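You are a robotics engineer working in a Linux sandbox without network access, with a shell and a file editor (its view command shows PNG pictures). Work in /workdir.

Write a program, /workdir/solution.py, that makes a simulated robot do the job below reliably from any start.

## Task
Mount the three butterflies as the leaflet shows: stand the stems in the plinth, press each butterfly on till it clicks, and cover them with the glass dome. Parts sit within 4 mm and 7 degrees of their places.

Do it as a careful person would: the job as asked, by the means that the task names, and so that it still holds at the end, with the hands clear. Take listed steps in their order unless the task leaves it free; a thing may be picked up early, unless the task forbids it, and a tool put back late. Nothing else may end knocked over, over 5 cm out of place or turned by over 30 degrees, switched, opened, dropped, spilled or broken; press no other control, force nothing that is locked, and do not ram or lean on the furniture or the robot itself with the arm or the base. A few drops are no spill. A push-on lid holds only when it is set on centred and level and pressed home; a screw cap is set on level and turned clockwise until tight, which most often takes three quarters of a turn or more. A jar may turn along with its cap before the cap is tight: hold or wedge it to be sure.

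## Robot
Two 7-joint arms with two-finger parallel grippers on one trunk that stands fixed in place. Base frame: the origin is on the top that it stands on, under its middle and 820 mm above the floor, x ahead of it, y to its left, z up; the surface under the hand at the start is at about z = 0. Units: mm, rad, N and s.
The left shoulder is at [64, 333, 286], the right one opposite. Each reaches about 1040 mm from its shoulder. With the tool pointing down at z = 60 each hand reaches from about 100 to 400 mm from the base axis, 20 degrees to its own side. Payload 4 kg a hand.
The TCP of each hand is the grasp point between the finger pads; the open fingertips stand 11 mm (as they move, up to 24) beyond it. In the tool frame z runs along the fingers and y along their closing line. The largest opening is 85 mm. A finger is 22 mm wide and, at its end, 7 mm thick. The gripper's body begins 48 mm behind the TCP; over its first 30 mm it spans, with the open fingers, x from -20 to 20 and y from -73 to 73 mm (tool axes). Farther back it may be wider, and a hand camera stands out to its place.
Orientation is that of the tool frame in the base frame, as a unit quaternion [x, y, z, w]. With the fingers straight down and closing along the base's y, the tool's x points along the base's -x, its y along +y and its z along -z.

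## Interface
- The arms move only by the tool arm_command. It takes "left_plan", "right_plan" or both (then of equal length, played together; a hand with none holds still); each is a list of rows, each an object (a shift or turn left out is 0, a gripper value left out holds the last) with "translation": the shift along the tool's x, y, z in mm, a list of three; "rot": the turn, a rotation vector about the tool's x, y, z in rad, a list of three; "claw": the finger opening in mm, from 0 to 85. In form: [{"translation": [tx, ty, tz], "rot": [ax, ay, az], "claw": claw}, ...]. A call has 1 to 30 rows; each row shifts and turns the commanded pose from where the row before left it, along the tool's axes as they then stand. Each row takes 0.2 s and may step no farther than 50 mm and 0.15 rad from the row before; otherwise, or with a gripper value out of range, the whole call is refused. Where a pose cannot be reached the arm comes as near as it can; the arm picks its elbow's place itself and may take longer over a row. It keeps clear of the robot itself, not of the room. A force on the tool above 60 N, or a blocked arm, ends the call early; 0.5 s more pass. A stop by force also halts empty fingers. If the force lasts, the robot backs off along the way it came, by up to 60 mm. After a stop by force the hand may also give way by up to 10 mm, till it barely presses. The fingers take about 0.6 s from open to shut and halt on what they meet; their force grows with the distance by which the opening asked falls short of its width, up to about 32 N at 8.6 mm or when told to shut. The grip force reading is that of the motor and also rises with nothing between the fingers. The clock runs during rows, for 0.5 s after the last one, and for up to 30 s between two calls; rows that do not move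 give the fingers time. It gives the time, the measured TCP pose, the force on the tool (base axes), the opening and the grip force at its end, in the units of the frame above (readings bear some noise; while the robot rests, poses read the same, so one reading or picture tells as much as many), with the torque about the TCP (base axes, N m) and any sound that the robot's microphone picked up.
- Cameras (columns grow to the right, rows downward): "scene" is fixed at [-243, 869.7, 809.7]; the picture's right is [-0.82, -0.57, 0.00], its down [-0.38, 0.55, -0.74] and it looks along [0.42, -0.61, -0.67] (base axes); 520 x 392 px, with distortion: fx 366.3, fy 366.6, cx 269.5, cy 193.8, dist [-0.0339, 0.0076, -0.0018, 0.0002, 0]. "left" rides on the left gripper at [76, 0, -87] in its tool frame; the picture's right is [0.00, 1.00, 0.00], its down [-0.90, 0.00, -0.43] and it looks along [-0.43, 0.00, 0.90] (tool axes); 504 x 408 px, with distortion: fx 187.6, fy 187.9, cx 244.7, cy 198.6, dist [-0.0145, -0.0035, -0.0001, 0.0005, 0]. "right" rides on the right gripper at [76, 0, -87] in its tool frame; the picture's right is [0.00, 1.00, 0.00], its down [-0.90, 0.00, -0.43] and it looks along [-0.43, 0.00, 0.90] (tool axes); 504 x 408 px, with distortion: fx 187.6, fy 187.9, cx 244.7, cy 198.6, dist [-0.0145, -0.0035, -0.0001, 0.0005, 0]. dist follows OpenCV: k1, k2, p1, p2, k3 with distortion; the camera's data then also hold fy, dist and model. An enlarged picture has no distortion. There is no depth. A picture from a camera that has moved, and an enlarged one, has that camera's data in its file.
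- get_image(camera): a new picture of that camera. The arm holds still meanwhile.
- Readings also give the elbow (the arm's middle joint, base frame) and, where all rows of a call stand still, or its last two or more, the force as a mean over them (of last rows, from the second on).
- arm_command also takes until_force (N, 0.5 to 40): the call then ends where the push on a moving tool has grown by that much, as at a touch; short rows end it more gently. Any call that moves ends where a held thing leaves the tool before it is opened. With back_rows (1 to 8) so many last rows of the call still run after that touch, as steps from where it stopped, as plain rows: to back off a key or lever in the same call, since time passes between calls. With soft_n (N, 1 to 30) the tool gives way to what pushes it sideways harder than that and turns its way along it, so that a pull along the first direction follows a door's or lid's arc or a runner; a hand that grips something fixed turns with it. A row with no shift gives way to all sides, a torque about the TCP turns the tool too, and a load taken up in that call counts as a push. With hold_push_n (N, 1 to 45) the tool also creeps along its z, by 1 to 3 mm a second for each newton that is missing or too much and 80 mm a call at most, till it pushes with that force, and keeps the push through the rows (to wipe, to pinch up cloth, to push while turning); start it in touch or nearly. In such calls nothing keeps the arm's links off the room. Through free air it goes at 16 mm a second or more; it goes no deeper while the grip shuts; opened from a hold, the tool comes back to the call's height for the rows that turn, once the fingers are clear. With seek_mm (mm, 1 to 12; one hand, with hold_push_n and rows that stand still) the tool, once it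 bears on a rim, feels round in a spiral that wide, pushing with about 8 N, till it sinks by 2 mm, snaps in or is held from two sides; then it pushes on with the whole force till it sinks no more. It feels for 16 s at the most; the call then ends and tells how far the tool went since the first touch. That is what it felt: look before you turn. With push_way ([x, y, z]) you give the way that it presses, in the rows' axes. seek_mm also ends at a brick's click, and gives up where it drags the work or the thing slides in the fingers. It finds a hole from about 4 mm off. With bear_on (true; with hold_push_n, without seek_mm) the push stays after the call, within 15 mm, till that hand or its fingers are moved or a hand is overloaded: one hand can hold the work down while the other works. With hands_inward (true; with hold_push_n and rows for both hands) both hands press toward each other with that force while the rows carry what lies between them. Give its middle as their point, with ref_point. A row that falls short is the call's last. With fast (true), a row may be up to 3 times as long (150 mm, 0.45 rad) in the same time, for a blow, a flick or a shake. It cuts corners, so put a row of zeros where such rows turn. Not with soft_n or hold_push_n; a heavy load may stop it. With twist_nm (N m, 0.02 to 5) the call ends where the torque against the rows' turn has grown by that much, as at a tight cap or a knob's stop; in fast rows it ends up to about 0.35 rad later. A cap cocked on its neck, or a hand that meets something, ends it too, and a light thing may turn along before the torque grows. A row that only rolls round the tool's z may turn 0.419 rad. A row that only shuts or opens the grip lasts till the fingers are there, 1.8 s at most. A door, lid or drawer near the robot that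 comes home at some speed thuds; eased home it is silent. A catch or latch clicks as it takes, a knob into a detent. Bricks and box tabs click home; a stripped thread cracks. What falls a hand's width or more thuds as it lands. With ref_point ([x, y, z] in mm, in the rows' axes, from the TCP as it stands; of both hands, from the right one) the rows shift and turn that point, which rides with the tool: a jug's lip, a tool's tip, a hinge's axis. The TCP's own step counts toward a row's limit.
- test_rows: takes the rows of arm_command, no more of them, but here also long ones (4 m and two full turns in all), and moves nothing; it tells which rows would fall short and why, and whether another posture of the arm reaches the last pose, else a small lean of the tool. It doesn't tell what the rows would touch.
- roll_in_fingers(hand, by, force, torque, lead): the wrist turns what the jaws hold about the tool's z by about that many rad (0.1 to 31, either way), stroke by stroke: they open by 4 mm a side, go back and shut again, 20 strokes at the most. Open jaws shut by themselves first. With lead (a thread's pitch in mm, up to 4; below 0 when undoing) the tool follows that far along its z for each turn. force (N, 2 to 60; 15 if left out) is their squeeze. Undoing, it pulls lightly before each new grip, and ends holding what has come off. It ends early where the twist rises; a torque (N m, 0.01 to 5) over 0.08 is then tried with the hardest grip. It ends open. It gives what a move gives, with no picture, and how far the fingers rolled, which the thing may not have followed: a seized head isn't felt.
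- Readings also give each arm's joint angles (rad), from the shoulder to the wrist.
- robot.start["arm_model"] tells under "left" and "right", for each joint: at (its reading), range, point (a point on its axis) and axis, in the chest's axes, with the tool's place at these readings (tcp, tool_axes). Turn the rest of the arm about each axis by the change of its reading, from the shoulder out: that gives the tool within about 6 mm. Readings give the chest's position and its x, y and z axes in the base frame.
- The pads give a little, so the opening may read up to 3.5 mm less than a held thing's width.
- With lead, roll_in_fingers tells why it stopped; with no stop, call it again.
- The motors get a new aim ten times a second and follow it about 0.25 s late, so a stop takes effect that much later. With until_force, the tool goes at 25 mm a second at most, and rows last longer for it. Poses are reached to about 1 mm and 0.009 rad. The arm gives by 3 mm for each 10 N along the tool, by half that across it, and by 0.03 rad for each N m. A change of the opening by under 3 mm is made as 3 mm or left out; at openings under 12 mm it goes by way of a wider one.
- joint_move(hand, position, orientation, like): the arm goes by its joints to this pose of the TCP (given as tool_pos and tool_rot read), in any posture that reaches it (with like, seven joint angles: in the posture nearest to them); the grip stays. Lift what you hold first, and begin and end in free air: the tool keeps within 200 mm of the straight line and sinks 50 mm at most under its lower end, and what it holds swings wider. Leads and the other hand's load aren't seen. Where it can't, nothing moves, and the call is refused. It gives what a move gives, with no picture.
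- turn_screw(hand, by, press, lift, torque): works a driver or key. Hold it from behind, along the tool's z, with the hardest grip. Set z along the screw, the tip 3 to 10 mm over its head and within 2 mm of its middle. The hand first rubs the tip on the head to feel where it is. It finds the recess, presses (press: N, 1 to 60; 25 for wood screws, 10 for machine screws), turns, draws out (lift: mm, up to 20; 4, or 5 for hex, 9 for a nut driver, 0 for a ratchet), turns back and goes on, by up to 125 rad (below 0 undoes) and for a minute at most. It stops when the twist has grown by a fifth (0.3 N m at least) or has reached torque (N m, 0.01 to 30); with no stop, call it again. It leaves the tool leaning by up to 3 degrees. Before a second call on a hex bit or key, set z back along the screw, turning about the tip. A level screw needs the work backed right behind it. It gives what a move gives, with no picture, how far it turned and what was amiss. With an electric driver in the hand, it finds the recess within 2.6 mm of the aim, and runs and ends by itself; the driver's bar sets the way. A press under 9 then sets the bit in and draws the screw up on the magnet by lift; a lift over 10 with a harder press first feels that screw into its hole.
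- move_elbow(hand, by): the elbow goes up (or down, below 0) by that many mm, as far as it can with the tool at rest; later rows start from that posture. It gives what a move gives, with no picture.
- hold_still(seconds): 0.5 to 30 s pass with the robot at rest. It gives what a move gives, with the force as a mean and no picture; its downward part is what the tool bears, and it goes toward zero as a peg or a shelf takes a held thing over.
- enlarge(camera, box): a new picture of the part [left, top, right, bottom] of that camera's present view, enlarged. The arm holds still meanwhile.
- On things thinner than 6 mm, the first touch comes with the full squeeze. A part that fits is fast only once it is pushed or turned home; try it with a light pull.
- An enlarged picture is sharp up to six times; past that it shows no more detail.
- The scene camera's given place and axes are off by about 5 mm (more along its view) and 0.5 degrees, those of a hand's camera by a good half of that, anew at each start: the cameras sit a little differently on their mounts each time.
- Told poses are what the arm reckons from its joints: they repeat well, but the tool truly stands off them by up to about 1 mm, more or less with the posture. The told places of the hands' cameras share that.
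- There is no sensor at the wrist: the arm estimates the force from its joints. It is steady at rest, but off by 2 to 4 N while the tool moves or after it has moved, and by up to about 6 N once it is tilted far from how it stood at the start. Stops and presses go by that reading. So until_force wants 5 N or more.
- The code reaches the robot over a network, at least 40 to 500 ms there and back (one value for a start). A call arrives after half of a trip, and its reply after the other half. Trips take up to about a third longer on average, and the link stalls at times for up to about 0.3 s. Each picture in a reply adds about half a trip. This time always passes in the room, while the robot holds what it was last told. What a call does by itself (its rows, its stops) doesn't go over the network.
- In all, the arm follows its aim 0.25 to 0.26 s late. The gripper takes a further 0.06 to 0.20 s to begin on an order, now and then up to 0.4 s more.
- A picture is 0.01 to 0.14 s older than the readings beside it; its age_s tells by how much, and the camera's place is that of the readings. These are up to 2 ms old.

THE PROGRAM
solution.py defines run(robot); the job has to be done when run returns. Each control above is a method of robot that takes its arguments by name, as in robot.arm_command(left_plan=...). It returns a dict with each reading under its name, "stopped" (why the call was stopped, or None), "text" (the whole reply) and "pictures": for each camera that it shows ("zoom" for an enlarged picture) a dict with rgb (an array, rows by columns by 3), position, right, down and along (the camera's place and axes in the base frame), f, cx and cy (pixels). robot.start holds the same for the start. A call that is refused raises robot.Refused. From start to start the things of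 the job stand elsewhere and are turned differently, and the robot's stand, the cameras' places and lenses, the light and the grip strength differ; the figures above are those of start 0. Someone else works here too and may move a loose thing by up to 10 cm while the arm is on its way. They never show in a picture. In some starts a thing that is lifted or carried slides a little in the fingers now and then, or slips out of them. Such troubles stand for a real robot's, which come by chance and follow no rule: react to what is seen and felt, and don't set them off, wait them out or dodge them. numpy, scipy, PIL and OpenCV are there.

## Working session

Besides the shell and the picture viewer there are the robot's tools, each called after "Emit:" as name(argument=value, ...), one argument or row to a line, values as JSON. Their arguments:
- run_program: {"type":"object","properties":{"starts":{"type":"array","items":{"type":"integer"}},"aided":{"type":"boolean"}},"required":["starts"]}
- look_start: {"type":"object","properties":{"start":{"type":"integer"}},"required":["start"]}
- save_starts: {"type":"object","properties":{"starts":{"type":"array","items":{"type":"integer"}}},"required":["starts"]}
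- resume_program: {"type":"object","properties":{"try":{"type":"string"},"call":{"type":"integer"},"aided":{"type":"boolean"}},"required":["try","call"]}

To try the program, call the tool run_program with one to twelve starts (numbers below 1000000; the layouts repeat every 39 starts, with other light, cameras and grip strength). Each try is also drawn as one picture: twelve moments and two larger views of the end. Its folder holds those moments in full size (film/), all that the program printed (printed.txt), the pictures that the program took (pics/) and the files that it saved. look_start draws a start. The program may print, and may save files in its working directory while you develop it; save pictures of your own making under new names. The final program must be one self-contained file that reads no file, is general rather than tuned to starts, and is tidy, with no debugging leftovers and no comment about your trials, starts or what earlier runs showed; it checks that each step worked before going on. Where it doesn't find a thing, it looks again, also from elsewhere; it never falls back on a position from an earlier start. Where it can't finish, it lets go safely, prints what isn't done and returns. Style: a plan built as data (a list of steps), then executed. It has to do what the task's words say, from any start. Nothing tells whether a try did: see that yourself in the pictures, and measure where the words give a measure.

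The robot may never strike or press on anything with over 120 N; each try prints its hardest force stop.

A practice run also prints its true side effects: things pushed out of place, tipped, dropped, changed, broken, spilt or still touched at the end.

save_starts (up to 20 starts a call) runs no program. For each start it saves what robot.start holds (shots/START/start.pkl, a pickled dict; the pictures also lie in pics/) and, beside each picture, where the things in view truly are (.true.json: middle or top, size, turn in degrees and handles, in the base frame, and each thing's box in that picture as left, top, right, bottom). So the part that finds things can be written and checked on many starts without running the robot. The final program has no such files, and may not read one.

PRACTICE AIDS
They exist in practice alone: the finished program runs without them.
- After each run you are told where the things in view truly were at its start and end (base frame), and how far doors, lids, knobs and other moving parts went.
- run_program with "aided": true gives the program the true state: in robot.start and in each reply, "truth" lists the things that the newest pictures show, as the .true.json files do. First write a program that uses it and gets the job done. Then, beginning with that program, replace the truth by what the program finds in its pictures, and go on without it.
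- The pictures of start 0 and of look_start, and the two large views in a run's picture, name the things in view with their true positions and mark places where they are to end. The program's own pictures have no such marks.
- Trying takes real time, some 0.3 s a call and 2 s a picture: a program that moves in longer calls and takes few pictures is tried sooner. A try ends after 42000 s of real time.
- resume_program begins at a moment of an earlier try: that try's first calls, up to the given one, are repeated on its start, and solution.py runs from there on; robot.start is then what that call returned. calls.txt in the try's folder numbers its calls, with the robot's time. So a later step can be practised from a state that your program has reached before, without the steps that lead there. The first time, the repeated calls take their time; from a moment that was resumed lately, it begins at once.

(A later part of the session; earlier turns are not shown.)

Emit:
run_program(
  starts=[2483,6330,1401,2646,1142,1351,2362,5523,4629,3630,1510,6248],
)

```text
start 2483: the program ran to its end; ended at 523 s after 388 calls; force stops 0; side effects: none; picture: runs/041_start2483/film.png
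truly, at the start (base frame, mm): long brass stem middle [315.0, -203.0, 65.0], turned -90.0 degrees; medium brass stem middle [239.0, -203.0, 50.0], turned -90.0 degrees; short brass stem middle [277.0, -203.0, 35.0], turned -90.0 degrees; glass dome middle [307.0, -76.0, 98.0], turned -120.0 degrees; blue enamel butterfly middle [213.0, -421.0, 38.0], turned -90.0 degrees; orange enamel butterfly middle [297.0, -421.0, 38.0], turned -90.0 degrees; yellow enamel butterfly middle [255.0, -421.0, 38.0], turned -90.0 degrees; lavender oil bottle pump middle [349.0, -715.0, 157.0], slid to -0.0 (shut 0.0, open 14.0); nail lamp plug middle [618.0, -150.0, 260.0], turned -90.0 degrees; battery charger plug middle [618.0, -505.0, 260.0], turned -90.0 degrees; wax warmer plug middle [618.0, 50.0, 260.0], turned -90.0 degrees; oil diffuser lid middle [490.0, -700.0, 108.0], turned to -0.0 degrees (shut 0.0, open 100.0); curling wand plug middle [618.0, -440.0, 260.0], turned -90.0 degrees; lavender oil bottle middle [355.0, -715.0, 67.0], turned -90.0 degrees; oil diffuser cord middle [603.0, -629.0, 83.0]; battery charger middle [478.0, -540.0, 14.0], turned -90.0 degrees
truly, at the end (base frame, mm): long brass stem middle [295.0, -306.0, 67.0], turned -90.0 degrees; medium brass stem middle [265.0, -287.0, 52.0], turned -90.0 degrees; short brass stem middle [265.0, -324.0, 37.0], turned -60.0 degrees; glass dome middle [276.0, -306.0, 114.0], turned -120.0 degrees; blue enamel butterfly middle [296.0, -306.0, 131.0], turned -91.0 degrees; orange enamel butterfly middle [265.0, -287.0, 101.0], turned 90.0 degrees; yellow enamel butterfly middle [265.0, -324.0, 71.0], turned -90.0 degrees; lavender oil bottle pump middle [349.0, -715.0, 157.0], slid to -0.0 (shut 0.0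, open 14.0); hair dryer switch middle [313.0, 263.0, 48.0], turned to -0.0 degrees (shut 0.0, open 50.0); roller heater lid middle [484.0, 215.0, 102.0], turned to -0.0 degrees (shut 0.0, open 95.0); hair dryer middle [295.0, 230.0, 36.0], turned -90.0 degrees; curling wand switch middle [235.0, -530.0, 44.0], turned to -0.0 degrees (shut 0.0, open 50.0); lavender oil bottle middle [355.0, -715.0, 67.0], turned -90.0 degrees; curling wand middle [240.0, -630.0, 18.0], turned -90.0 degrees; roller heater switch middle [415.0, 140.0, 28.0], turned to -0.0 degrees (shut 0.0, open 50.0); oil diffuser lid middle [490.0, -700.0, 108.0], turned to -0.0 degrees (shut 0.0, open 100.0)
truly, parts that move: lavender oil bottle pump slides from 0 (shut) to 14 (open) mm: -0 at the start, -0 to -0 on the way, -0 at the end; oil diffuser lid turns from 0 (shut) to 100 (open) degrees: -0 at the start, -0 to -0 on the way, -0 at the end; wax heat dial turns from 0 (shut) to 140 (open) degrees: 0 at the start, 0 to 0 on the way, 0 at the end; curling wand switch turns from 0 (shut) to 50 (open) degrees: -0 at the start, -0 to -0 on the way, -0 at the end; nail lamp button slides from 0 (shut) to 3 (open) mm: -0 at the start, -0 to -0 on the way, -0 at the end; roller heater switch turns from 0 (shut) to 50 (open) degrees: -0 at the start, -0 to -0 on the way, -0 at the end; roller heater lid turns from 0 (shut) to 95 (open) degrees: -0 at the start, -0 to -0 on the way, -0 at the end; hair dryer switch turns from 0 (shut) to 50 (open) degrees: -0 at the start, -0 to -0 on the way, -0 at the end
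The butterflies are mounted and covered.

start 6330: the program ran to its end; ended at 815 s after 556 calls; force stops 0; side effects: none; picture: runs/041_start6330/film.png
truly, at the start (base frame, mm): long brass stem middle [365.0, -203.0, 65.0], turned -90.0 degrees; medium brass stem middle [289.0, -203.0, 50.0], turned -90.0 degrees; short brass stem middle [257.0, -172.0, 31.0], turned 77.0 degrees; glass dome middle [352.0, -74.0, 98.0], turned 58.0 degrees; blue enamel butterfly middle [263.0, -421.0, 38.0], turned -90.0 degrees; orange enamel butterfly middle [347.0, -421.0, 38.0], turned -90.0 degrees; yellow enamel butterfly middle [305.0, -421.0, 38.0], turned -90.0 degrees; lavender oil bottle pump middle [399.0, -715.0, 157.0], slid to -0.0 (shut 0.0, open 14.0); oil diffuser lid middle [540.0, -700.0, 108.0], turned to -0.0 degrees (shut 0.0, open 100.0); lavender oil bottle middle [405.0, -715.0, 67.0], turned -90.0 degrees; wax warmer plug middle [668.0, 50.0, 260.0], turned -90.0 degrees; oil diffuser plug middle [668.0, -640.0, 260.0], turned -90.0 degrees; nail lamp plug middle [668.0, -150.0, 260.0], turned -90.0 degrees; diffuser button middle [468.0, -700.0, 21.0], slid to -0.0 (shut 0.0, open 3.0); perfume bottle middle [574.0, -603.0, 510.0], turned -91.0 degrees; battery charger plug middle [668.0, -505.0, 260.0], turned -90.0 degrees
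truly, at the end (base frame, mm): long brass stem middle [344.0, -304.0, 67.0], turned -77.0 degrees; medium brass stem middle [313.0, -285.0, 52.0], turned -105.0 degrees; short brass stem middle [313.0, -320.0, 37.0], turned -42.0 degrees; glass dome middle [323.0, -303.0, 114.0], turned 57.0 degrees; blue enamel butterfly middle [344.0, -304.0, 131.0], turned -90.0 degrees; orange enamel butterfly middle [313.0, -285.0, 101.0], turned 89.0 degrees; yellow enamel butterfly middle [313.0, -320.0, 71.0], turned -90.0 degrees; lavender oil bottle pump middle [399.0, -715.0, 157.0], slid to -0.0 (shut 0.0, open 14.0); hair dryer switch middle [363.0, 263.0, 48.0], turned to -0.0 degrees (shut 0.0, open 50.0); roller heater lid middle [534.0, 215.0, 102.0], turned to -0.0 degrees (shut 0.0, open 95.0); hair dryer middle [345.0, 230.0, 36.0], turned -90.0 degrees; curling wand switch middle [285.0, -530.0, 44.0], turned to -0.0 degrees (shut 0.0, open 50.0); lavender oil bottle middle [405.0, -715.0, 67.0], turned -90.0 degrees; perfume bottle middle [574.0, -603.0, 510.0], turned -91.0 degrees; curling wand middle [290.0, -630.0, 18.0], turned -90.0 degrees; roller heater switch middle [465.0, 140.0, 28.0], turned to -0.0 degrees (shut 0.0, open 50.0)
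truly, parts that move: lavender oil bottle pump slides from 0 (shut) to 14 (open) mm: -0 at the start, -0 to -0 on the way, -0 at the end; oil diffuser lid turns from 0 (shut) to 100 (open) degrees: -0 at the start, -0 to -0 on the way, -0 at the end; diffuser button slides from 0 (shut) to 3 (open) mm: -0 at the start, -0 to -0 on the way, -0 at the end; curling wand switch turns from 0 (shut) to 50 (open) degrees: -0 at the start, -0 to -0 on the way, -0 at the end; wax heat dial turns from 0 (shut) to 140 (open) degrees: 0 at the start, 0 to 0 on the way, 0 at the end; nail lamp button slides from 0 (shut) to 3 (open) mm: -0 at the start, -0 to -0 on the way, -0 at the end; roller heater switch turns from 0 (shut) to 50 (open) degrees: -0 at the start, -0 to -0 on the way, -0 at the end; roller heater lid turns from 0 (shut) to 95 (open) degrees: -0 at the start, -0 to -0 on the way, -0 at the end
Setback: stopped in row 6 (left hand): the held thing left the tool; the commanded pose is now the measured one
Setback: stopped in row 6 (left hand): the held thing left the tool; the commanded pose is now the measured one
The butterflies are mounted and covered.

start 1401: the program ran to its end; ended at 754 s after 439 calls; force stops 0; side effects: none; picture: runs/041_start1401/film.png
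truly, at the start (base frame, mm): long brass stem middle [315.0, -253.0, 65.0], turned -90.0 degrees; medium brass stem middle [239.0, -253.0, 50.0], turned -90.0 degrees; short brass stem middle [325.0, -84.0, 23.0], turned 174.0 degrees; glass dome middle [225.0, -164.0, 98.0], turned 80.0 degrees; blue enamel butterfly middle [213.0, -471.0, 38.0], turned -90.0 degrees; orange enamel butterfly middle [297.0, -471.0, 38.0], turned -90.0 degrees; yellow enamel butterfly middle [255.0, -471.0, 38.0], turned -90.0 degrees; ring box middle [550.0, -421.0, 497.0], turned -88.0 degrees; curling wand plug middle [618.0, -490.0, 260.0], turned -90.0 degrees; battery charger plug middle [618.0, -555.0, 260.0], turned -90.0 degrees; toothbrush charger plug middle [618.0, -400.0, 260.0], turned -90.0 degrees; wax warmer plug middle [618.0, 0.0, 260.0], turned -90.0 degrees; nail lamp plug middle [618.0, -200.0, 260.0], turned -90.0 degrees; wax heat dial middle [387.0, -60.0, 40.0], turned to 0.0 degrees (shut 0.0, open 140.0); nail lamp button middle [505.0, -325.0, 109.0], slid to -0.0 (shut 0.0, open 3.0); curling wand cord middle [500.0, -496.0, 49.0]
truly, at the end (base frame, mm): long brass stem middle [296.0, -355.0, 67.0], turned -105.0 degrees; medium brass stem middle [264.0, -337.0, 52.0], turned -44.0 degrees; short brass stem middle [264.0, -373.0, 37.0], turned 104.0 degrees; glass dome middle [274.0, -357.0, 114.0], turned 80.0 degrees; blue enamel butterfly middle [296.0, -355.0, 131.0], turned -91.0 degrees; orange enamel butterfly middle [265.0, -337.0, 101.0], turned -90.0 degrees; yellow enamel butterfly middle [264.0, -373.0, 71.0], turned -90.0 degrees; lavender oil bottle pump middle [349.0, -765.0, 157.0], slid to -0.0 (shut 0.0, open 14.0); hair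 dryer switch middle [313.0, 213.0, 48.0], turned to -0.0 degrees (shut 0.0, open 50.0); roller heater lid middle [484.0, 165.0, 102.0], turned to -0.0 degrees (shut 0.0, open 95.0); hair dryer middle [295.0, 180.0, 36.0], turned -90.0 degrees; curling wand switch middle [235.0, -580.0, 44.0], turned to -0.0 degrees (shut 0.0, open 50.0); lavender oil bottle middle [355.0, -765.0, 67.0], turned -90.0 degrees; curling wand middle [240.0, -680.0, 18.0], turned -90.0 degrees; roller heater switch middle [415.0, 90.0, 28.0], turned to -0.0 degrees (shut 0.0, open 50.0); oil diffuser lid middle [490.0, -750.0, 108.0], turned to -0.0 degrees (shut 0.0, open 100.0)
truly, parts that move: wax heat dial turns from 0 (shut) to 140 (open) degrees: 0 at the start, 0 to 0 on the way, 0 at the end; nail lamp button slides from 0 (shut) to 3 (open) mm: -0 at the start, -0 to -0 on the way, -0 at the end; lavender oil bottle pump slides from 0 (shut) to 14 (open) mm: -0 at the start, -0 to -0 on the way, -0 at the end; curling wand switch turns from 0 (shut) to 50 (open) degrees: -0 at the start, -0 to -0 on the way, -0 at the end; oil diffuser lid turns from 0 (shut) to 100 (open) degrees: -0 at the start, -0 to -0 on the way, -0 at the end; roller heater switch turns from 0 (shut) to 50 (open) degrees: -0 at the start, -0 to -0 on the way, -0 at the end; roller heater lid turns from 0 (shut) to 95 (open) degrees: -0 at the start, -0 to -0 on the way, -0 at the end; hair dryer switch turns from 0 (shut) to 50 (open) degrees: -0 at the start, -0 to -0 on the way, -0 at the end
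Setback: stopped in row 6 (right hand): the held thing left the tool; the commanded pose is now the measured one
The butterflies are mounted and covered.

start 2646: the program ran to its end; ended at 562 s after 393 calls; force stops 0; side effects: none; picture: runs/041_start2646/film.png
truly, at the start (base frame, mm): long brass stem middle [315.0, -203.0, 65.0], turned -90.0 degrees; medium brass stem middle [239.0, -203.0, 50.0], turned -90.0 degrees; short brass stem middle [213.0, -206.0, 31.0], turned 178.0 degrees; glass dome middle [280.0, -85.0, 98.0], turned 87.0 degrees; blue enamel butterfly middle [213.0, -421.0, 38.0], turned -90.0 degrees; orange enamel butterfly middle [297.0, -421.0, 38.0], turned -90.0 degrees; yellow enamel butterfly middle [255.0, -421.0, 38.0], turned -90.0 degrees; oil diffuser plug middle [618.0, -640.0, 260.0], turned -90.0 degrees; perfume bottle middle [524.0, -603.0, 510.0], turned -91.0 degrees; battery charger plug middle [618.0, -505.0, 260.0], turned -90.0 degrees; perfume bottle middle [539.0, -533.0, 515.0], turned -92.0 degrees; lavender oil bottle pump middle [349.0, -715.0, 157.0], slid to -0.0 (shut 0.0, open 14.0); curling wand plug middle [618.0, -440.0, 260.0], turned -90.0 degrees; perfume bottle middle [543.0, -467.0, 517.0], turned -98.0 degrees; wax heat dial middle [387.0, -10.0, 40.0], turned to 0.0 degrees (shut 0.0, open 140.0); oil diffuser lid middle [490.0, -700.0, 108.0], turned to -0.0 degrees (shut 0.0, open 100.0)
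truly, at the end (base frame, mm): long brass stem middle [296.0, -306.0, 67.0], turned -88.0 degrees; medium brass stem middle [264.0, -288.0, 52.0], turned -135.0 degrees; short brass stem middle [265.0, -324.0, 37.0], turned -107.0 degrees; glass dome middle [275.0, -308.0, 114.0], turned 87.0 degrees; blue enamel butterfly middle [296.0, -306.0, 131.0], turned -90.0 degrees; orange enamel butterfly middle [264.0, -288.0, 101.0], turned 89.0 degrees; yellow enamel butterfly middle [265.0, -324.0, 71.0], turned -90.0 degrees; lavender oil bottle pump middle [349.0, -715.0, 157.0], slid to -0.0 (shut 0.0, open 14.0); hair dryer switch middle [313.0, 263.0, 48.0], turned to -0.0 degrees (shut 0.0, open 50.0); roller heater lid middle [484.0, 215.0, 102.0], turned to -0.0 degrees (shut 0.0, open 95.0); hair dryer middle [295.0, 230.0, 36.0], turned -90.0 degrees; curling wand switch middle [235.0, -530.0, 44.0], turned to -0.0 degrees (shut 0.0, open 50.0); lavender oil bottle middle [355.0, -715.0, 67.0], turned -90.0 degrees; perfume bottle middle [524.0, -603.0, 510.0], turned -91.0 degrees; curling wand middle [240.0, -630.0, 18.0], turned -90.0 degrees; roller heater switch middle [415.0, 140.0, 28.0], turned to -0.0 degrees (shut 0.0, open 50.0)
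truly, parts that move: lavender oil bottle pump slides from 0 (shut) to 14 (open) mm: -0 at the start, -0 to -0 on the way, -0 at the end; wax heat dial turns from 0 (shut) to 140 (open) degrees: 0 at the start, 0 to 0 on the way, 0 at the end; oil diffuser lid turns from 0 (shut) to 100 (open) degrees: -0 at the start, -0 to -0 on the way, -0 at the end; ring box lid turns from 0 (shut) to 115 (open) degrees: -0 at the start, -0 to -0 on the way, -0 at the end; curling wand switch turns from 0 (shut) to 50 (open) degrees: -0 at the start, -0 to -0 on the way, -0 at the end; nail lamp button slides from 0 (shut) to 3 (open) mm: -0 at the start, -0 to -0 on the way, -0 at the end; roller heater switch turns from 0 (shut) to 50 (open) degrees: -0 at the start, -0 to -0 on the way, -0 at the end; roller heater lid turns from 0 (shut) to 95 (open) degrees: -0 at the start, -0 to -0 on the way, -0 at the end
The butterflies are mounted and covered.

start 1142: the program ran to its end; ended at 687 s after 487 calls; force stops 0; side effects: none; picture: runs/041_start1142/film.png
truly, at the start (base frame, mm): long brass stem middle [315.0, -203.0, 65.0], turned -90.0 degrees; medium brass stem middle [239.0, -203.0, 50.0], turned -90.0 degrees; short brass stem middle [305.0, -28.0, 23.0], turned 153.0 degrees; glass dome middle [213.0, -118.0, 98.0], turned -5.0 degrees; blue enamel butterfly middle [194.0, -203.0, 13.0], turned 0.0 degrees; orange enamel butterfly middle [297.0, -421.0, 38.0], turned -90.0 degrees; yellow enamel butterfly middle [255.0, -421.0, 38.0], turned -90.0 degrees; wax warmer plug middle [618.0, 50.0, 260.0], turned -90.0 degrees; nail lamp plug middle [618.0, -150.0, 260.0], turned -90.0 degrees; curling wand plug middle [618.0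, -440.0, 260.0], turned -90.0 degrees; battery charger plug middle [618.0, -505.0, 260.0], turned -90.0 degrees; wax warmer cord middle [604.0, 61.0, 83.0]; curling wand cord middle [500.0, -446.0, 49.0]; toothbrush charger plug middle [618.0, -350.0, 260.0], turned -90.0 degrees; nail lamp cord middle [603.0, -141.0, 81.0]; make-up lamp switch middle [618.0, -240.0, 375.0], turned to 50.0 degrees (shut 0.0, open 50.0)
truly, at the end (base frame, mm): long brass stem middle [296.0, -306.0, 67.0], turned -90.0 degrees; medium brass stem middle [264.0, -288.0, 52.0], turned 119.0 degrees; short brass stem middle [265.0, -324.0, 37.0], turned -161.0 degrees; glass dome middle [275.0, -306.0, 114.0], turned -31.0 degrees; blue enamel butterfly middle [296.0, -306.0, 131.0], turned -91.0 degrees; orange enamel butterfly middle [264.0, -288.0, 101.0], turned -90.0 degrees; yellow enamel butterfly middle [265.0, -324.0, 71.0], turned -90.0 degrees; lavender oil bottle pump middle [349.0, -715.0, 157.0], slid to -0.0 (shut 0.0, open 14.0); hair dryer switch middle [313.0, 263.0, 48.0], turned to -0.0 degrees (shut 0.0, open 50.0); roller heater lid middle [484.0, 215.0, 102.0], turned to -0.0 degrees (shut 0.0, open 95.0); hair dryer middle [295.0, 230.0, 36.0], turned -90.0 degrees; curling wand switch middle [235.0, -530.0, 44.0], turned to -0.0 degrees (shut 0.0, open 50.0); lavender oil bottle middle [355.0, -715.0, 67.0], turned -90.0 degrees; curling wand middle [240.0, -630.0, 18.0], turned -90.0 degrees; roller heater switch middle [415.0, 140.0, 28.0], turned to -0.0 degrees (shut 0.0, open 50.0); oil diffuser lid middle [490.0, -700.0, 108.0], turned to -0.0 degrees (shut 0.0, open 100.0)
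truly, parts that move: make-up lamp switch turns from 0 (shut) to 50 (open) degrees: 50 at the start, 50 to 50 on the way, 50 at the end; nail lamp button slides from 0 (shut) to 3 (open) mm: -0 at the start, -0 to -0 on the way, -0 at the end; lavender oil bottle pump slides from 0 (shut) to 14 (open) mm: -0 at the start, -0 to -0 on the way, -0 at the end; wax heat dial turns from 0 (shut) to 140 (open) degrees: 0 at the start, 0 to 0 on the way, 0 at the end; curling wand switch turns from 0 (shut) to 50 (open) degrees: -0 at the start, -0 to -0 on the way, -0 at the end; oil diffuser lid turns from 0 (shut) to 100 (open) degrees: -0 at the start, -0 to -0 on the way, -0 at the end; roller heater switch turns from 0 (shut) to 50 (open) degrees: -0 at the start, -0 to -0 on the way, -0 at the end; roller heater lid turns from 0 (shut) to 95 (open) degrees: -0 at the start, -0 to -0 on the way, -0 at the end
Setback: stopped in row 12 (right hand): the held thing left the tool; the commanded pose is now the measured one
The butterflies are mounted and covered.

start 1351: the program ran to its end; ended at 740 s after 396 calls; force stops 0; side effects: none; picture: runs/041_start1351/film.png
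truly, at the start (base frame, mm): long brass stem middle [315.0, -203.0, 65.0], turned -90.0 degrees; medium brass stem middle [239.0, -203.0, 50.0], turned -90.0 degrees; short brass stem middle [289.0, -20.0, 23.0], turned 162.0 degrees; glass dome middle [200.0, -110.0, 98.0], turned 75.0 degrees; blue enamel butterfly middle [358.0, -153.0, 12.0], turned 66.0 degrees; orange enamel butterfly middle [297.0, -421.0, 38.0], turned -90.0 degrees; yellow enamel butterfly middle [255.0, -421.0, 38.0], turned -90.0 degrees; nail lamp plug middle [618.0, -150.0, 260.0], turned -90.0 degrees; battery charger plug middle [618.0, -505.0, 260.0], turned -90.0 degrees; oil diffuser plug middle [618.0, -640.0, 260.0], turned -90.0 degrees; curling wand plug middle [618.0, -440.0, 260.0], turned -90.0 degrees; wax warmer plug middle [618.0, 50.0, 260.0], turned -90.0 degrees; lavender oil bottle pump middle [349.0, -715.0, 157.0], slid to -0.0 (shut 0.0, open 14.0); oil diffuser lid middle [490.0, -700.0, 108.0], turned to -0.0 degrees (shut 0.0, open 100.0); curling wand cord middle [500.0, -447.0, 49.0]; battery charger cord middle [599.0, -489.0, 86.0]
truly, at the end (base frame, mm): long brass stem middle [296.0, -305.0, 67.0], turned -90.0 degrees; medium brass stem middle [264.0, -288.0, 52.0], turned -74.0 degrees; short brass stem middle [265.0, -325.0, 37.0], turned -153.0 degrees; glass dome middle [276.0, -306.0, 114.0], turned 73.0 degrees; blue enamel butterfly middle [296.0, -305.0, 131.0], turned 89.0 degrees; orange enamel butterfly middle [264.0, -288.0, 101.0], turned 90.0 degrees; yellow enamel butterfly middle [265.0, -325.0, 71.0], turned -90.0 degrees; lavender oil bottle pump middle [349.0, -715.0, 157.0], slid to -0.0 (shut 0.0, open 14.0); hair dryer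 switch middle [313.0, 263.0, 48.0], turned to -0.0 degrees (shut 0.0, open 50.0); roller heater lid middle [484.0, 215.0, 102.0], turned to -0.0 degrees (shut 0.0, open 95.0); hair dryer middle [295.0, 230.0, 36.0], turned -90.0 degrees; curling wand switch middle [235.0, -530.0, 44.0], turned to -0.0 degrees (shut 0.0, open 50.0); lavender oil bottle middle [355.0, -715.0, 67.0], turned -90.0 degrees; curling wand middle [240.0, -630.0, 18.0], turned -90.0 degrees; roller heater switch middle [415.0, 140.0, 28.0], turned to -0.0 degrees (shut 0.0, open 50.0); oil diffuser lid middle [490.0, -700.0, 108.0], turned to -0.0 degrees (shut 0.0, open 100.0)
truly, parts that move: lavender oil bottle pump slides from 0 (shut) to 14 (open) mm: -0 at the start, -0 to -0 on the way, -0 at the end; oil diffuser lid turns from 0 (shut) to 100 (open) degrees: -0 at the start, -0 to -0 on the way, -0 at the end; wax heat dial turns from 0 (shut) to 140 (open) degrees: 0 at the start, 0 to 0 on the way, 0 at the end; curling wand switch turns from 0 (shut) to 50 (open) degrees: -0 at the start, -0 to -0 on the way, -0 at the end; nail lamp button slides from 0 (shut) to 3 (open) mm: -0 at the start, -0 to -0 on the way, -0 at the end; roller heater switch turns from 0 (shut) to 50 (open) degrees: -0 at the start, -0 to -0 on the way, -0 at the end; roller heater lid turns from 0 (shut) to 95 (open) degrees: -0 at the start, -0 to -0 on the way, -0 at the end; hair dryer switch turns from 0 (shut) to 50 (open) degrees: -0 at the start, -0 to -0 on the way, -0 at the end
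The butterflies are mounted and covered.

start 2362: the program ran to its end; ended at 633 s after 412 calls; force stops 0; side effects: none; picture: runs/041_start2362/film.png
truly, at the start (base frame, mm): long brass stem middle [315.0, -203.0, 65.0], turned -90.0 degrees; medium brass stem middle [239.0, -203.0, 50.0], turned -90.0 degrees; short brass stem middle [299.0, -128.0, 31.0], turned 7.0 degrees; glass dome middle [204.0, -60.0, 95.0], turned 170.0 degrees; blue enamel butterfly middle [196.0, -410.0, 15.0], turned 164.0 degrees; orange enamel butterfly middle [297.0, -421.0, 38.0], turned -90.0 degrees; yellow enamel butterfly middle [255.0, -421.0, 38.0], turned -90.0 degrees; wax warmer plug middle [618.0, 50.0, 260.0], turned -90.0 degrees; nail lamp plug middle [618.0, -150.0, 260.0], turned -90.0 degrees; perfume bottle middle [524.0, -603.0, 510.0], turned -91.0 degrees; perfume bottle middle [539.0, -533.0, 515.0], turned -92.0 degrees; perfume bottle middle [543.0, -467.0, 517.0], turned -98.0 degrees; perfume bottle middle [530.0, -658.0, 521.0], turned -89.0 degrees; lavender oil bottle pump middle [349.0, -715.0, 157.0], slid to -0.0 (shut 0.0, open 14.0); battery charger plug middle [618.0, -505.0, 260.0], turned -90.0 degrees; ring box middle [550.0, -371.0, 497.0], turned -88.0 degrees
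truly, at the end (base frame, mm): long brass stem middle [296.0, -305.0, 67.0], turned -89.0 degrees; medium brass stem middle [265.0, -288.0, 52.0], turned -120.0 degrees; short brass stem middle [265.0, -324.0, 37.0], turned 54.0 degrees; glass dome middle [274.0, -306.0, 114.0], turned -177.0 degrees; blue enamel butterfly middle [296.0, -306.0, 131.0], turned -91.0 degrees; orange enamel butterfly middle [265.0, -288.0, 101.0], turned 90.0 degrees; yellow enamel butterfly middle [265.0, -324.0, 71.0], turned -90.0 degrees; lavender oil bottle pump middle [349.0, -715.0, 157.0], slid to -0.0 (shut 0.0, open 14.0); hair dryer switch middle [313.0, 263.0, 48.0], turned to -0.0 degrees (shut 0.0, open 50.0); roller heater lid middle [484.0, 215.0, 102.0], turned to -0.0 degrees (shut 0.0, open 95.0); hair dryer middle [295.0, 230.0, 36.0], turned -90.0 degrees; curling wand switch middle [235.0, -530.0, 44.0], turned to -0.0 degrees (shut 0.0, open 50.0); lavender oil bottle middle [355.0, -715.0, 67.0], turned -90.0 degrees; perfume bottle middle [524.0, -603.0, 510.0], turned -91.0 degrees; curling wand middle [240.0, -630.0, 18.0], turned -90.0 degrees; roller heater switch middle [415.0, 140.0, 28.0], turned to -0.0 degrees (shut 0.0, open 50.0)
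truly, parts that move: lavender oil bottle pump slides from 0 (shut) to 14 (open) mm: -0 at the start, -0 to -0 on the way, -0 at the end; wax heat dial turns from 0 (shut) to 140 (open) degrees: 0 at the start, 0 to 0 on the way, 0 at the end; ring box lid turns from 0 (shut) to 115 (open) degrees: -0 at the start, -0 to -0 on the way, -0 at the end; curling wand switch turns from 0 (shut) to 50 (open) degrees: -0 at the start, -0 to -0 on the way, -0 at the end; nail lamp button slides from 0 (shut) to 3 (open) mm: -0 at the start, -0 to -0 on the way, -0 at the end; roller heater switch turns from 0 (shut) to 50 (open) degrees: -0 at the start, -0 to -0 on the way, -0 at the end; roller heater lid turns from 0 (shut) to 95 (open) degrees: -0 at the start, -0 to -0 on the way, -0 at the end; hair dryer switch turns from 0 (shut) to 50 (open) degrees: -0 at the start, -0 to -0 on the way, -0 at the end
The butterflies are mounted and covered.

start 5523: the program ran to its end; ended at 705 s after 423 calls; force stops 0; side effects: none; picture: runs/041_start5523/film.png
truly, at the start (base frame, mm): long brass stem middle [365.0, -153.0, 65.0], turned -90.0 degrees; medium brass stem middle [289.0, -153.0, 50.0], turned -90.0 degrees; short brass stem middle [403.0, -6.0, 31.0], turned 60.0 degrees; glass dome middle [305.0, -67.0, 98.0], turned 88.0 degrees; blue enamel butterfly middle [263.0, -371.0, 38.0], turned -90.0 degrees; orange enamel butterfly middle [347.0, -371.0, 38.0], turned -90.0 degrees; yellow enamel butterfly middle [305.0, -371.0, 38.0], turned -90.0 degrees; nail lamp plug middle [668.0, -100.0, 260.0], turned -90.0 degrees; battery charger plug middle [668.0, -455.0, 260.0], turned -90.0 degrees; curling wand plug middle [668.0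, -390.0, 260.0], turned -90.0 degrees; make-up lamp switch middle [668.0, -190.0, 375.0], turned to 50.0 degrees (shut 0.0, open 50.0); wax warmer plug middle [668.0, 100.0, 260.0], turned -90.0 degrees; lavender oil bottle pump middle [399.0, -665.0, 157.0], slid to -0.0 (shut 0.0, open 14.0); oil diffuser plug middle [668.0, -590.0, 260.0], turned -90.0 degrees; toothbrush charger plug middle [668.0, -300.0, 260.0], turned -90.0 degrees; curling wand cord middle [550.0, -397.0, 49.0]
truly, at the end (base frame, mm): long brass stem middle [346.0, -256.0, 67.0], turned -90.0 degrees; medium brass stem middle [314.0, -238.0, 52.0], turned 165.0 degrees; short brass stem middle [315.0, -274.0, 37.0], turned 121.0 degrees; glass dome middle [325.0, -256.0, 114.0], turned 88.0 degrees; blue enamel butterfly middle [346.0, -256.0, 131.0], turned -90.0 degrees; orange enamel butterfly middle [314.0, -238.0, 101.0], turned -89.0 degrees; yellow enamel butterfly middle [315.0, -274.0, 71.0], turned -90.0 degrees; lavender oil bottle pump middle [399.0, -665.0, 157.0], slid to -0.0 (shut 0.0, open 14.0); hair dryer switch middle [363.0, 313.0, 48.0], turned to -0.0 degrees (shut 0.0, open 50.0); roller heater lid middle [534.0, 265.0, 102.0], turned to -0.0 degrees (shut 0.0, open 95.0); hair dryer middle [345.0, 280.0, 36.0], turned -90.0 degrees; lavender oil bottle middle [405.0, -665.0, 67.0], turned -90.0 degrees; curling wand switch middle [285.0, -480.0, 44.0], turned to -0.0 degrees (shut 0.0, open 50.0); curling wand middle [290.0, -580.0, 18.0], turned -90.0 degrees; roller heater switch middle [465.0, 190.0, 28.0], turned to -0.0 degrees (shut 0.0, open 50.0); oil diffuser lid middle [540.0, -650.0, 108.0], turned to -0.0 degrees (shut 0.0, open 100.0)
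truly, parts that move: make-up lamp switch turns from 0 (shut) to 50 (open) degrees: 50 at the start, 50 to 50 on the way, 50 at the end; lavender oil bottle pump slides from 0 (shut) to 14 (open) mm: -0 at the start, -0 to -0 on the way, -0 at the end; wax heat dial turns from 0 (shut) to 140 (open) degrees: 0 at the start, 0 to 0 on the way, 0 at the end; oil diffuser lid turns from 0 (shut) to 100 (open) degrees: -0 at the start, -0 to -0 on the way, -0 at the end; curling wand switch turns from 0 (shut) to 50 (open) degrees: -0 at the start, -0 to -0 on the way, -0 at the end; sprung minus contact slides from 0 (shut) to 4 (open) mm: -0 at the start, -0 to -0 on the way, -0 at the end; nail lamp button slides from 0 (shut) to 3 (open) mm: -0 at the start, -0 to -0 on the way, -0 at the end; roller heater switch turns from 0 (shut) to 50 (open) degrees: -0 at the start, -0 to -0 on the way, -0 at the end
The butterflies are mounted and covered.

start 4629: the program ran to its end; ended at 564 s after 391 calls; force stops 0; side effects: none; picture: runs/041_start4629/film.png
truly, at the start (base frame, mm): long brass stem middle [315.0, -203.0, 65.0], turned -90.0 degrees; medium brass stem middle [239.0, -203.0, 50.0], turned -90.0 degrees; short brass stem middle [196.0, -183.0, 31.0], turned -165.0 degrees; glass dome middle [274.0, -71.0, 98.0], turned -75.0 degrees; blue enamel butterfly middle [213.0, -421.0, 38.0], turned -90.0 degrees; orange enamel butterfly middle [297.0, -421.0, 38.0], turned -90.0 degrees; yellow enamel butterfly middle [255.0, -421.0, 38.0], turned -90.0 degrees; nail lamp plug middle [618.0, -150.0, 260.0], turned -90.0 degrees; perfume bottle middle [539.0, -533.0, 515.0], turned -92.0 degrees; perfume bottle middle [543.0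, -466.0, 517.0], turned -98.0 degrees; battery charger plug middle [618.0, -505.0, 260.0], turned -90.0 degrees; wax warmer plug middle [618.0, 50.0, 260.0], turned -90.0 degrees; curling wand plug middle [618.0, -440.0, 260.0], turned -90.0 degrees; oil diffuser plug middle [618.0, -640.0, 260.0], turned -90.0 degrees; ring box middle [550.0, -371.0, 497.0], turned -88.0 degrees; ring box lid middle [549.0, -371.0, 519.0], turned to -0.0 degrees (shut 0.0, open 115.0)
truly, at the end (base frame, mm): long brass stem middle [297.0, -306.0, 67.0], turned -90.0 degrees; medium brass stem middle [265.0, -288.0, 52.0], turned -120.0 degrees; short brass stem middle [265.0, -324.0, 37.0], turned 120.0 degrees; glass dome middle [276.0, -305.0, 114.0], turned -75.0 degrees; blue enamel butterfly middle [297.0, -306.0, 131.0], turned -89.0 degrees; orange enamel butterfly middle [265.0, -288.0, 101.0], turned 90.0 degrees; yellow enamel butterfly middle [265.0, -324.0, 71.0], turned -90.0 degrees; lavender oil bottle pump middle [349.0, -715.0, 157.0], slid to -0.0 (shut 0.0, open 14.0); hair dryer switch middle [313.0, 263.0, 48.0], turned to -0.0 degrees (shut 0.0, open 50.0); roller heater lid middle [484.0, 215.0, 102.0], turned to -0.0 degrees (shut 0.0, open 95.0); hair dryer middle [295.0, 230.0, 36.0], turned -90.0 degrees; curling wand switch middle [235.0, -530.0, 44.0], turned to -0.0 degrees (shut 0.0, open 50.0); lavender oil bottle middle [355.0, -715.0, 67.0], turned -90.0 degrees; perfume bottle middle [524.0, -603.0, 510.0], turned -91.0 degrees; curling wand middle [240.0, -630.0, 18.0], turned -90.0 degrees; roller heater switch middle [415.0, 140.0, 28.0], turned to -0.0 degrees (shut 0.0, open 50.0)
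truly, parts that move: ring box lid turns from 0 (shut) to 115 (open) degrees: -0 at the start, -0 to -0 on the way, -0 at the end; lavender oil bottle pump slides from 0 (shut) to 14 (open) mm: -0 at the start, -0 to -0 on the way, -0 at the end; wax heat dial turns from 0 (shut) to 140 (open) degrees: 0 at the start, 0 to 0 on the way, 0 at the end; curling wand switch turns from 0 (shut) to 50 (open) degrees: -0 at the start, -0 to -0 on the way, -0 at the end; oil diffuser lid turns from 0 (shut) to 100 (open) degrees: -0 at the start, -0 to -0 on the way, -0 at the end; nail lamp button slides from 0 (shut) to 3 (open) mm: -0 at the start, -0 to -0 on the way, -0 at the end; roller heater switch turns from 0 (shut) to 50 (open) degrees: -0 at the start, -0 to -0 on the way, -0 at the end; roller heater lid turns from 0 (shut) to 95 (open) degrees: -0 at the start, -0 to -0 on the way, -0 at the end
The butterflies are mounted and covered.

start 3630: the program ran to its end; ended at 593 s after 374 calls; force stops 0; side effects: none; picture: runs/041_start3630/film.png
truly, at the start (base frame, mm): long brass stem middle [315.0, -203.0, 65.0], turned -90.0 degrees; medium brass stem middle [239.0, -203.0, 50.0], turned -90.0 degrees; short brass stem middle [277.0, -203.0, 35.0], turned -90.0 degrees; glass dome middle [229.0, -84.0, 98.0], turned 13.0 degrees; blue enamel butterfly middle [213.0, -421.0, 38.0], turned -90.0 degrees; orange enamel butterfly middle [297.0, -421.0, 38.0], turned -90.0 degrees; yellow enamel butterfly middle [255.0, -421.0, 38.0], turned -90.0 degrees; battery charger plug middle [618.0, -505.0, 260.0], turned -90.0 degrees; curling wand plug middle [618.0, -440.0, 260.0], turned -90.0 degrees; nail lamp plug middle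 [618.0, -150.0, 260.0], turned -90.0 degrees; wax warmer plug middle [618.0, 50.0, 260.0], turned -90.0 degrees; perfume bottle middle [539.0, -533.0, 515.0], turned -92.0 degrees; perfume bottle middle [543.0, -467.0, 517.0], turned -98.0 degrees; toothbrush charger plug middle [618.0, -350.0, 260.0], turned -90.0 degrees; ring box middle [550.0, -371.0, 497.0], turned -88.0 degrees; ring box lid middle [549.0, -371.0, 519.0], turned to -0.0 degrees (shut 0.0, open 115.0)
truly, at the end (base frame, mm): long brass stem middle [295.0, -306.0, 67.0], turned -90.0 degrees; medium brass stem middle [265.0, -287.0, 52.0], turned -90.0 degrees; short brass stem middle [264.0, -323.0, 37.0], turned -15.0 degrees; glass dome middle [275.0, -306.0, 114.0], turned 13.0 degrees; blue enamel butterfly middle [295.0, -306.0, 131.0], turned -91.0 degrees; orange enamel butterfly middle [265.0, -287.0, 101.0], turned 90.0 degrees; yellow enamel butterfly middle [264.0, -323.0, 71.0], turned -90.0 degrees; lavender oil bottle pump middle [349.0, -715.0, 157.0], slid to -0.0 (shut 0.0, open 14.0); hair dryer switch middle [313.0, 263.0, 48.0], turned to -0.0 degrees (shut 0.0, open 50.0); roller heater lid middle [484.0, 215.0, 102.0], turned to -0.0 degrees (shut 0.0, open 95.0); hair dryer middle [295.0, 230.0, 36.0], turned -90.0 degrees; curling wand switch middle [235.0, -530.0, 44.0], turned to -0.0 degrees (shut 0.0, open 50.0); lavender oil bottle middle [355.0, -715.0, 67.0], turned -90.0 degrees; perfume bottle middle [524.0, -603.0, 510.0], turned -91.0 degrees; curling wand middle [240.0, -630.0, 18.0], turned -90.0 degrees; roller heater switch middle [415.0, 140.0, 28.0], turned to -0.0 degrees (shut 0.0, open 50.0)
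truly, parts that move: ring box lid turns from 0 (shut) to 115 (open) degrees: -0 at the start, -0 to -0 on the way, -0 at the end; wax heat dial turns from 0 (shut) to 140 (open) degrees: 0 at the start, 0 to 0 on the way, 0 at the end; lavender oil bottle pump slides from 0 (shut) to 14 (open) mm: -0 at the start, -0 to -0 on the way, -0 at the end; curling wand switch turns from 0 (shut) to 50 (open) degrees: -0 at the start, -0 to -0 on the way, -0 at the end; oil diffuser lid turns from 0 (shut) to 100 (open) degrees: -0 at the start, -0 to -0 on the way, -0 at the end; nail lamp button slides from 0 (shut) to 3 (open) mm: -0 at the start, -0 to -0 on the way, -0 at the end; roller heater switch turns from 0 (shut) to 50 (open) degrees: -0 at the start, -0 to -0 on the way, -0 at the end; roller heater lid turns from 0 (shut) to 95 (open) degrees: -0 at the start, -0 to -0 on the way, -0 at the end
The butterflies are mounted and covered.

start 1510: the program ran to its end; ended at 733 s after 460 calls; force stops 0; side effects: none; picture: runs/041_start1510/film.png
truly, at the start (base frame, mm): long brass stem middle [315.0, -203.0, 65.0], turned -90.0 degrees; medium brass stem middle [239.0, -203.0, 50.0], turned -90.0 degrees; short brass stem middle [211.0, -219.0, 31.0], turned -58.0 degrees; glass dome middle [319.0, -58.0, 98.0], turned -97.0 degrees; blue enamel butterfly middle [213.0, -421.0, 38.0], turned -90.0 degrees; orange enamel butterfly middle [297.0, -421.0, 38.0], turned -90.0 degrees; yellow enamel butterfly middle [255.0, -421.0, 38.0], turned -90.0 degrees; oil diffuser plug middle [618.0, -640.0, 260.0], turned -90.0 degrees; lavender oil bottle pump middle [349.0, -715.0, 157.0], slid to -0.0 (shut 0.0, open 14.0); oil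 diffuser lid middle [490.0, -700.0, 108.0], turned to -0.0 degrees (shut 0.0, open 100.0); wax warmer plug middle [618.0, 50.0, 260.0], turned -90.0 degrees; battery charger plug middle [618.0, -505.0, 260.0], turned -90.0 degrees; curling wand plug middle [618.0, -440.0, 260.0], turned -90.0 degrees; oil diffuser cord middle [603.0, -629.0, 83.0]; nail lamp plug middle [618.0, -150.0, 260.0], turned -90.0 degrees; lavender oil bottle middle [355.0, -715.0, 67.0], turned -90.0 degrees
truly, at the end (base frame, mm): long brass stem middle [296.0, -306.0, 67.0], turned -90.0 degrees; medium brass stem middle [265.0, -287.0, 52.0], turned -120.0 degrees; short brass stem middle [265.0, -323.0, 37.0], turned 17.0 degrees; glass dome middle [275.0, -307.0, 114.0], turned -99.0 degrees; blue enamel butterfly middle [296.0, -306.0, 131.0], turned -89.0 degrees; orange enamel butterfly middle [265.0, -287.0, 101.0], turned 89.0 degrees; yellow enamel butterfly middle [265.0, -323.0, 71.0], turned -90.0 degrees; lavender oil bottle pump middle [349.0, -715.0, 157.0], slid to -0.0 (shut 0.0, open 14.0); hair dryer switch middle [313.0, 263.0, 48.0], turned to -0.0 degrees (shut 0.0, open 50.0); roller heater lid middle [484.0, 215.0, 102.0], turned to -0.0 degrees (shut 0.0, open 95.0); hair dryer middle [295.0, 230.0, 36.0], turned -90.0 degrees; curling wand switch middle [235.0, -530.0, 44.0], turned to -0.0 degrees (shut 0.0, open 50.0); lavender oil bottle middle [355.0, -715.0, 67.0], turned -90.0 degrees; curling wand middle [240.0, -630.0, 18.0], turned -90.0 degrees; roller heater switch middle [415.0, 140.0, 28.0], turned to -0.0 degrees (shut 0.0, open 50.0); oil diffuser lid middle [490.0, -700.0, 108.0], turned to -0.0 degrees (shut 0.0, open 100.0)
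truly, parts that move: lavender oil bottle pump slides from 0 (shut) to 14 (open) mm: -0 at the start, -0 to -0 on the way, -0 at the end; oil diffuser lid turns from 0 (shut) to 100 (open) degrees: -0 at the start, -0 to -0 on the way, -0 at the end; diffuser button slides from 0 (shut) to 3 (open) mm: -0 at the start, -0 to -0 on the way, -0 at the end; wax heat dial turns from 0 (shut) to 140 (open) degrees: 0 at the start, 0 to 0 on the way, 0 at the end; curling wand switch turns from 0 (shut) to 50 (open) degrees: -0 at the start, -0 to -0 on the way, -0 at the end; nail lamp button slides from 0 (shut) to 3 (open) mm: -0 at the start, -0 to -0 on the way, -0 at the end; roller heater switch turns from 0 (shut) to 50 (open) degrees: -0 at the start, -0 to -0 on the way, -0 at the end; roller heater lid turns from 0 (shut) to 95 (open) degrees: -0 at the start, -0 to -0 on the way, -0 at the end
Setback: the yellow butterfly does not sit right
The butterflies are mounted and covered.

start 6248: the program ran to its end; ended at 729 s after 449 calls; force stops 0; side effects: none; picture: runs/041_start6248/film.png
truly, at the start (base frame, mm): long brass stem middle [365.0, -153.0, 65.0], turned -90.0 degrees; medium brass stem middle [289.0, -153.0, 50.0], turned -90.0 degrees; short brass stem middle [327.0, -153.0, 35.0], turned -90.0 degrees; glass dome middle [249.0, -26.0, 96.0], turned -102.0 degrees; blue enamel butterfly middle [244.0, -368.0, 14.0], turned -52.0 degrees; orange enamel butterfly middle [347.0, -371.0, 38.0], turned -90.0 degrees; yellow enamel butterfly middle [305.0, -371.0, 38.0], turned -90.0 degrees; lavender oil bottle pump middle [399.0, -665.0, 157.0], slid to -0.0 (shut 0.0, open 14.0); battery charger plug middle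 [668.0, -455.0, 260.0], turned -90.0 degrees; oil diffuser lid middle [540.0, -650.0, 108.0], turned to -0.0 degrees (shut 0.0, open 100.0); curling wand plug middle [668.0, -390.0, 260.0], turned -90.0 degrees; nail lamp plug middle [668.0, -100.0, 260.0], turned -90.0 degrees; wax warmer plug middle [668.0, 100.0, 260.0], turned -90.0 degrees; lavender oil bottle middle [405.0, -665.0, 67.0], turned -90.0 degrees; curling wand cord middle [550.0, -397.0, 49.0]; battery charger middle [528.0, -490.0, 14.0], turned -90.0 degrees
truly, at the end (base frame, mm): long brass stem middle [347.0, -254.0, 67.0], turned -90.0 degrees; medium brass stem middle [315.0, -237.0, 52.0], turned -105.0 degrees; short brass stem middle [315.0, -272.0, 37.0], turned -60.0 degrees; glass dome middle [327.0, -255.0, 114.0], turned -102.0 degrees; blue enamel butterfly middle [347.0, -254.0, 131.0], turned -90.0 degrees; orange enamel butterfly middle [315.0, -237.0, 101.0], turned -90.0 degrees; yellow enamel butterfly middle [315.0, -272.0, 71.0], turned -90.0 degrees; lavender oil bottle pump middle [399.0, -665.0, 157.0], slid to -0.0 (shut 0.0, open 14.0); hair dryer switch middle [363.0, 313.0, 48.0], turned to -0.0 degrees (shut 0.0, open 50.0); roller heater lid middle [534.0, 265.0, 102.0], turned to -0.0 degrees (shut 0.0, open 95.0); hair dryer middle [345.0, 280.0, 36.0], turned -90.0 degrees; curling wand switch middle [285.0, -480.0, 44.0], turned to -0.0 degrees (shut 0.0, open 50.0); lavender oil bottle middle [405.0, -665.0, 67.0], turned -90.0 degrees; curling wand middle [290.0, -580.0, 18.0], turned -90.0 degrees; roller heater switch middle [465.0, 190.0, 28.0], turned to -0.0 degrees (shut 0.0, open 50.0); oil diffuser lid middle [540.0, -650.0, 108.0], turned to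 -0.0 degrees (shut 0.0, open 100.0)
truly, parts that move: lavender oil bottle pump slides from 0 (shut) to 14 (open) mm: -0 at the start, -0 to -0 on the way, -0 at the end; oil diffuser lid turns from 0 (shut) to 100 (open) degrees: -0 at the start, -0 to -0 on the way, -0 at the end; curling wand switch turns from 0 (shut) to 50 (open) degrees: -0 at the start, -0 to -0 on the way, -0 at the end; wax heat dial turns from 0 (shut) to 140 (open) degrees: 0 at the start, 0 to 0 on the way, 0 at the end; sprung minus contact slides from 0 (shut) to 4 (open) mm: -0 at the start, -0 to -0 on the way, -0 at the end; nail lamp button slides from 0 (shut) to 3 (open) mm: -0 at the start, -0 to -0 on the way, -0 at the end; roller heater switch turns from 0 (shut) to 50 (open) degrees: -0 at the start, -0 to -0 on the way, -0 at the end; roller heater lid turns from 0 (shut) to 95 (open) degrees: -0 at the start, -0 to -0 on the way, -0 at the end
Setback: the fingers did not get hold of the blue butterfly
The butterflies are mounted and covered.
```

```bash
cd /workdir; ls runs/041_start6330 | head; head -c 900 runs/041_start6330/calls.txt; echo; for d in runs/041_*; do echo $d $(grep -ci -E "click|snap" $d/calls.txt) $(grep -ci "thud" $d/calls.txt) $(grep -c "left the tool" $d/calls.txt); done
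```

```text
calls.txt
film
film.png
pics
printed.txt
solution.py
1 1.6 s arm_command
2 3.7 s arm_command
3 5.7 s arm_command
4 7.7 s arm_command
5 9.6 s arm_command
6 9.7 s enlarge
7 9.9 s enlarge
8 13.3 s enlarge
9 13.4 s enlarge
10 13.9 s enlarge
11 14.1 s enlarge
12 22.1 s enlarge
13 22.3 s enlarge
14 24.9 s arm_command
15 27.0 s arm_command
16 27.1 s enlarge
17 29.4 s arm_command
18 31.6 s arm_command
19 32.8 s move_elbow
20 35.2 s arm_command
21 36.4 s move_elbow
22 36.5 s enlarge
23 38.1 s arm_command
24 38.1 s enlarge
25 40.6 s arm_command
26 42.8 s arm_command
27 45.0 s arm_command
28 45.1 s enlarge
29 48.5 s arm_command
30 50.5 s arm_command
31 52.7 s arm_command
32 55.6 s arm_command
33 57.8 s arm_command
34 57.9 s enlarge
35 60.4 s arm_command
36 62.8 s arm_command
37 65.2 s arm_command
38 65.3 s enlarge
39 66.7 s arm_command
40 66.8 s enlarge
41 69.1 s arm_command
42 71.5 s arm_command
43 73.8 s arm_command
44 73.9 s enlarge
45 77.2 s arm_
runs/041_start1142 0 0 0
runs/041_start1351 0 0 0
runs/041_start1401 0 0 0
runs/041_start1510 0 0 0
runs/041_start2362 0 0 0
runs/041_start2483 0 0 0
runs/041_start2646 0 0 0
runs/041_start3630 0 0 0
runs/041_start4629 0 0 0
runs/041_start5523 0 0 0
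runs/041_start6248 0 0 0
runs/041_start6330 0 0 0
```

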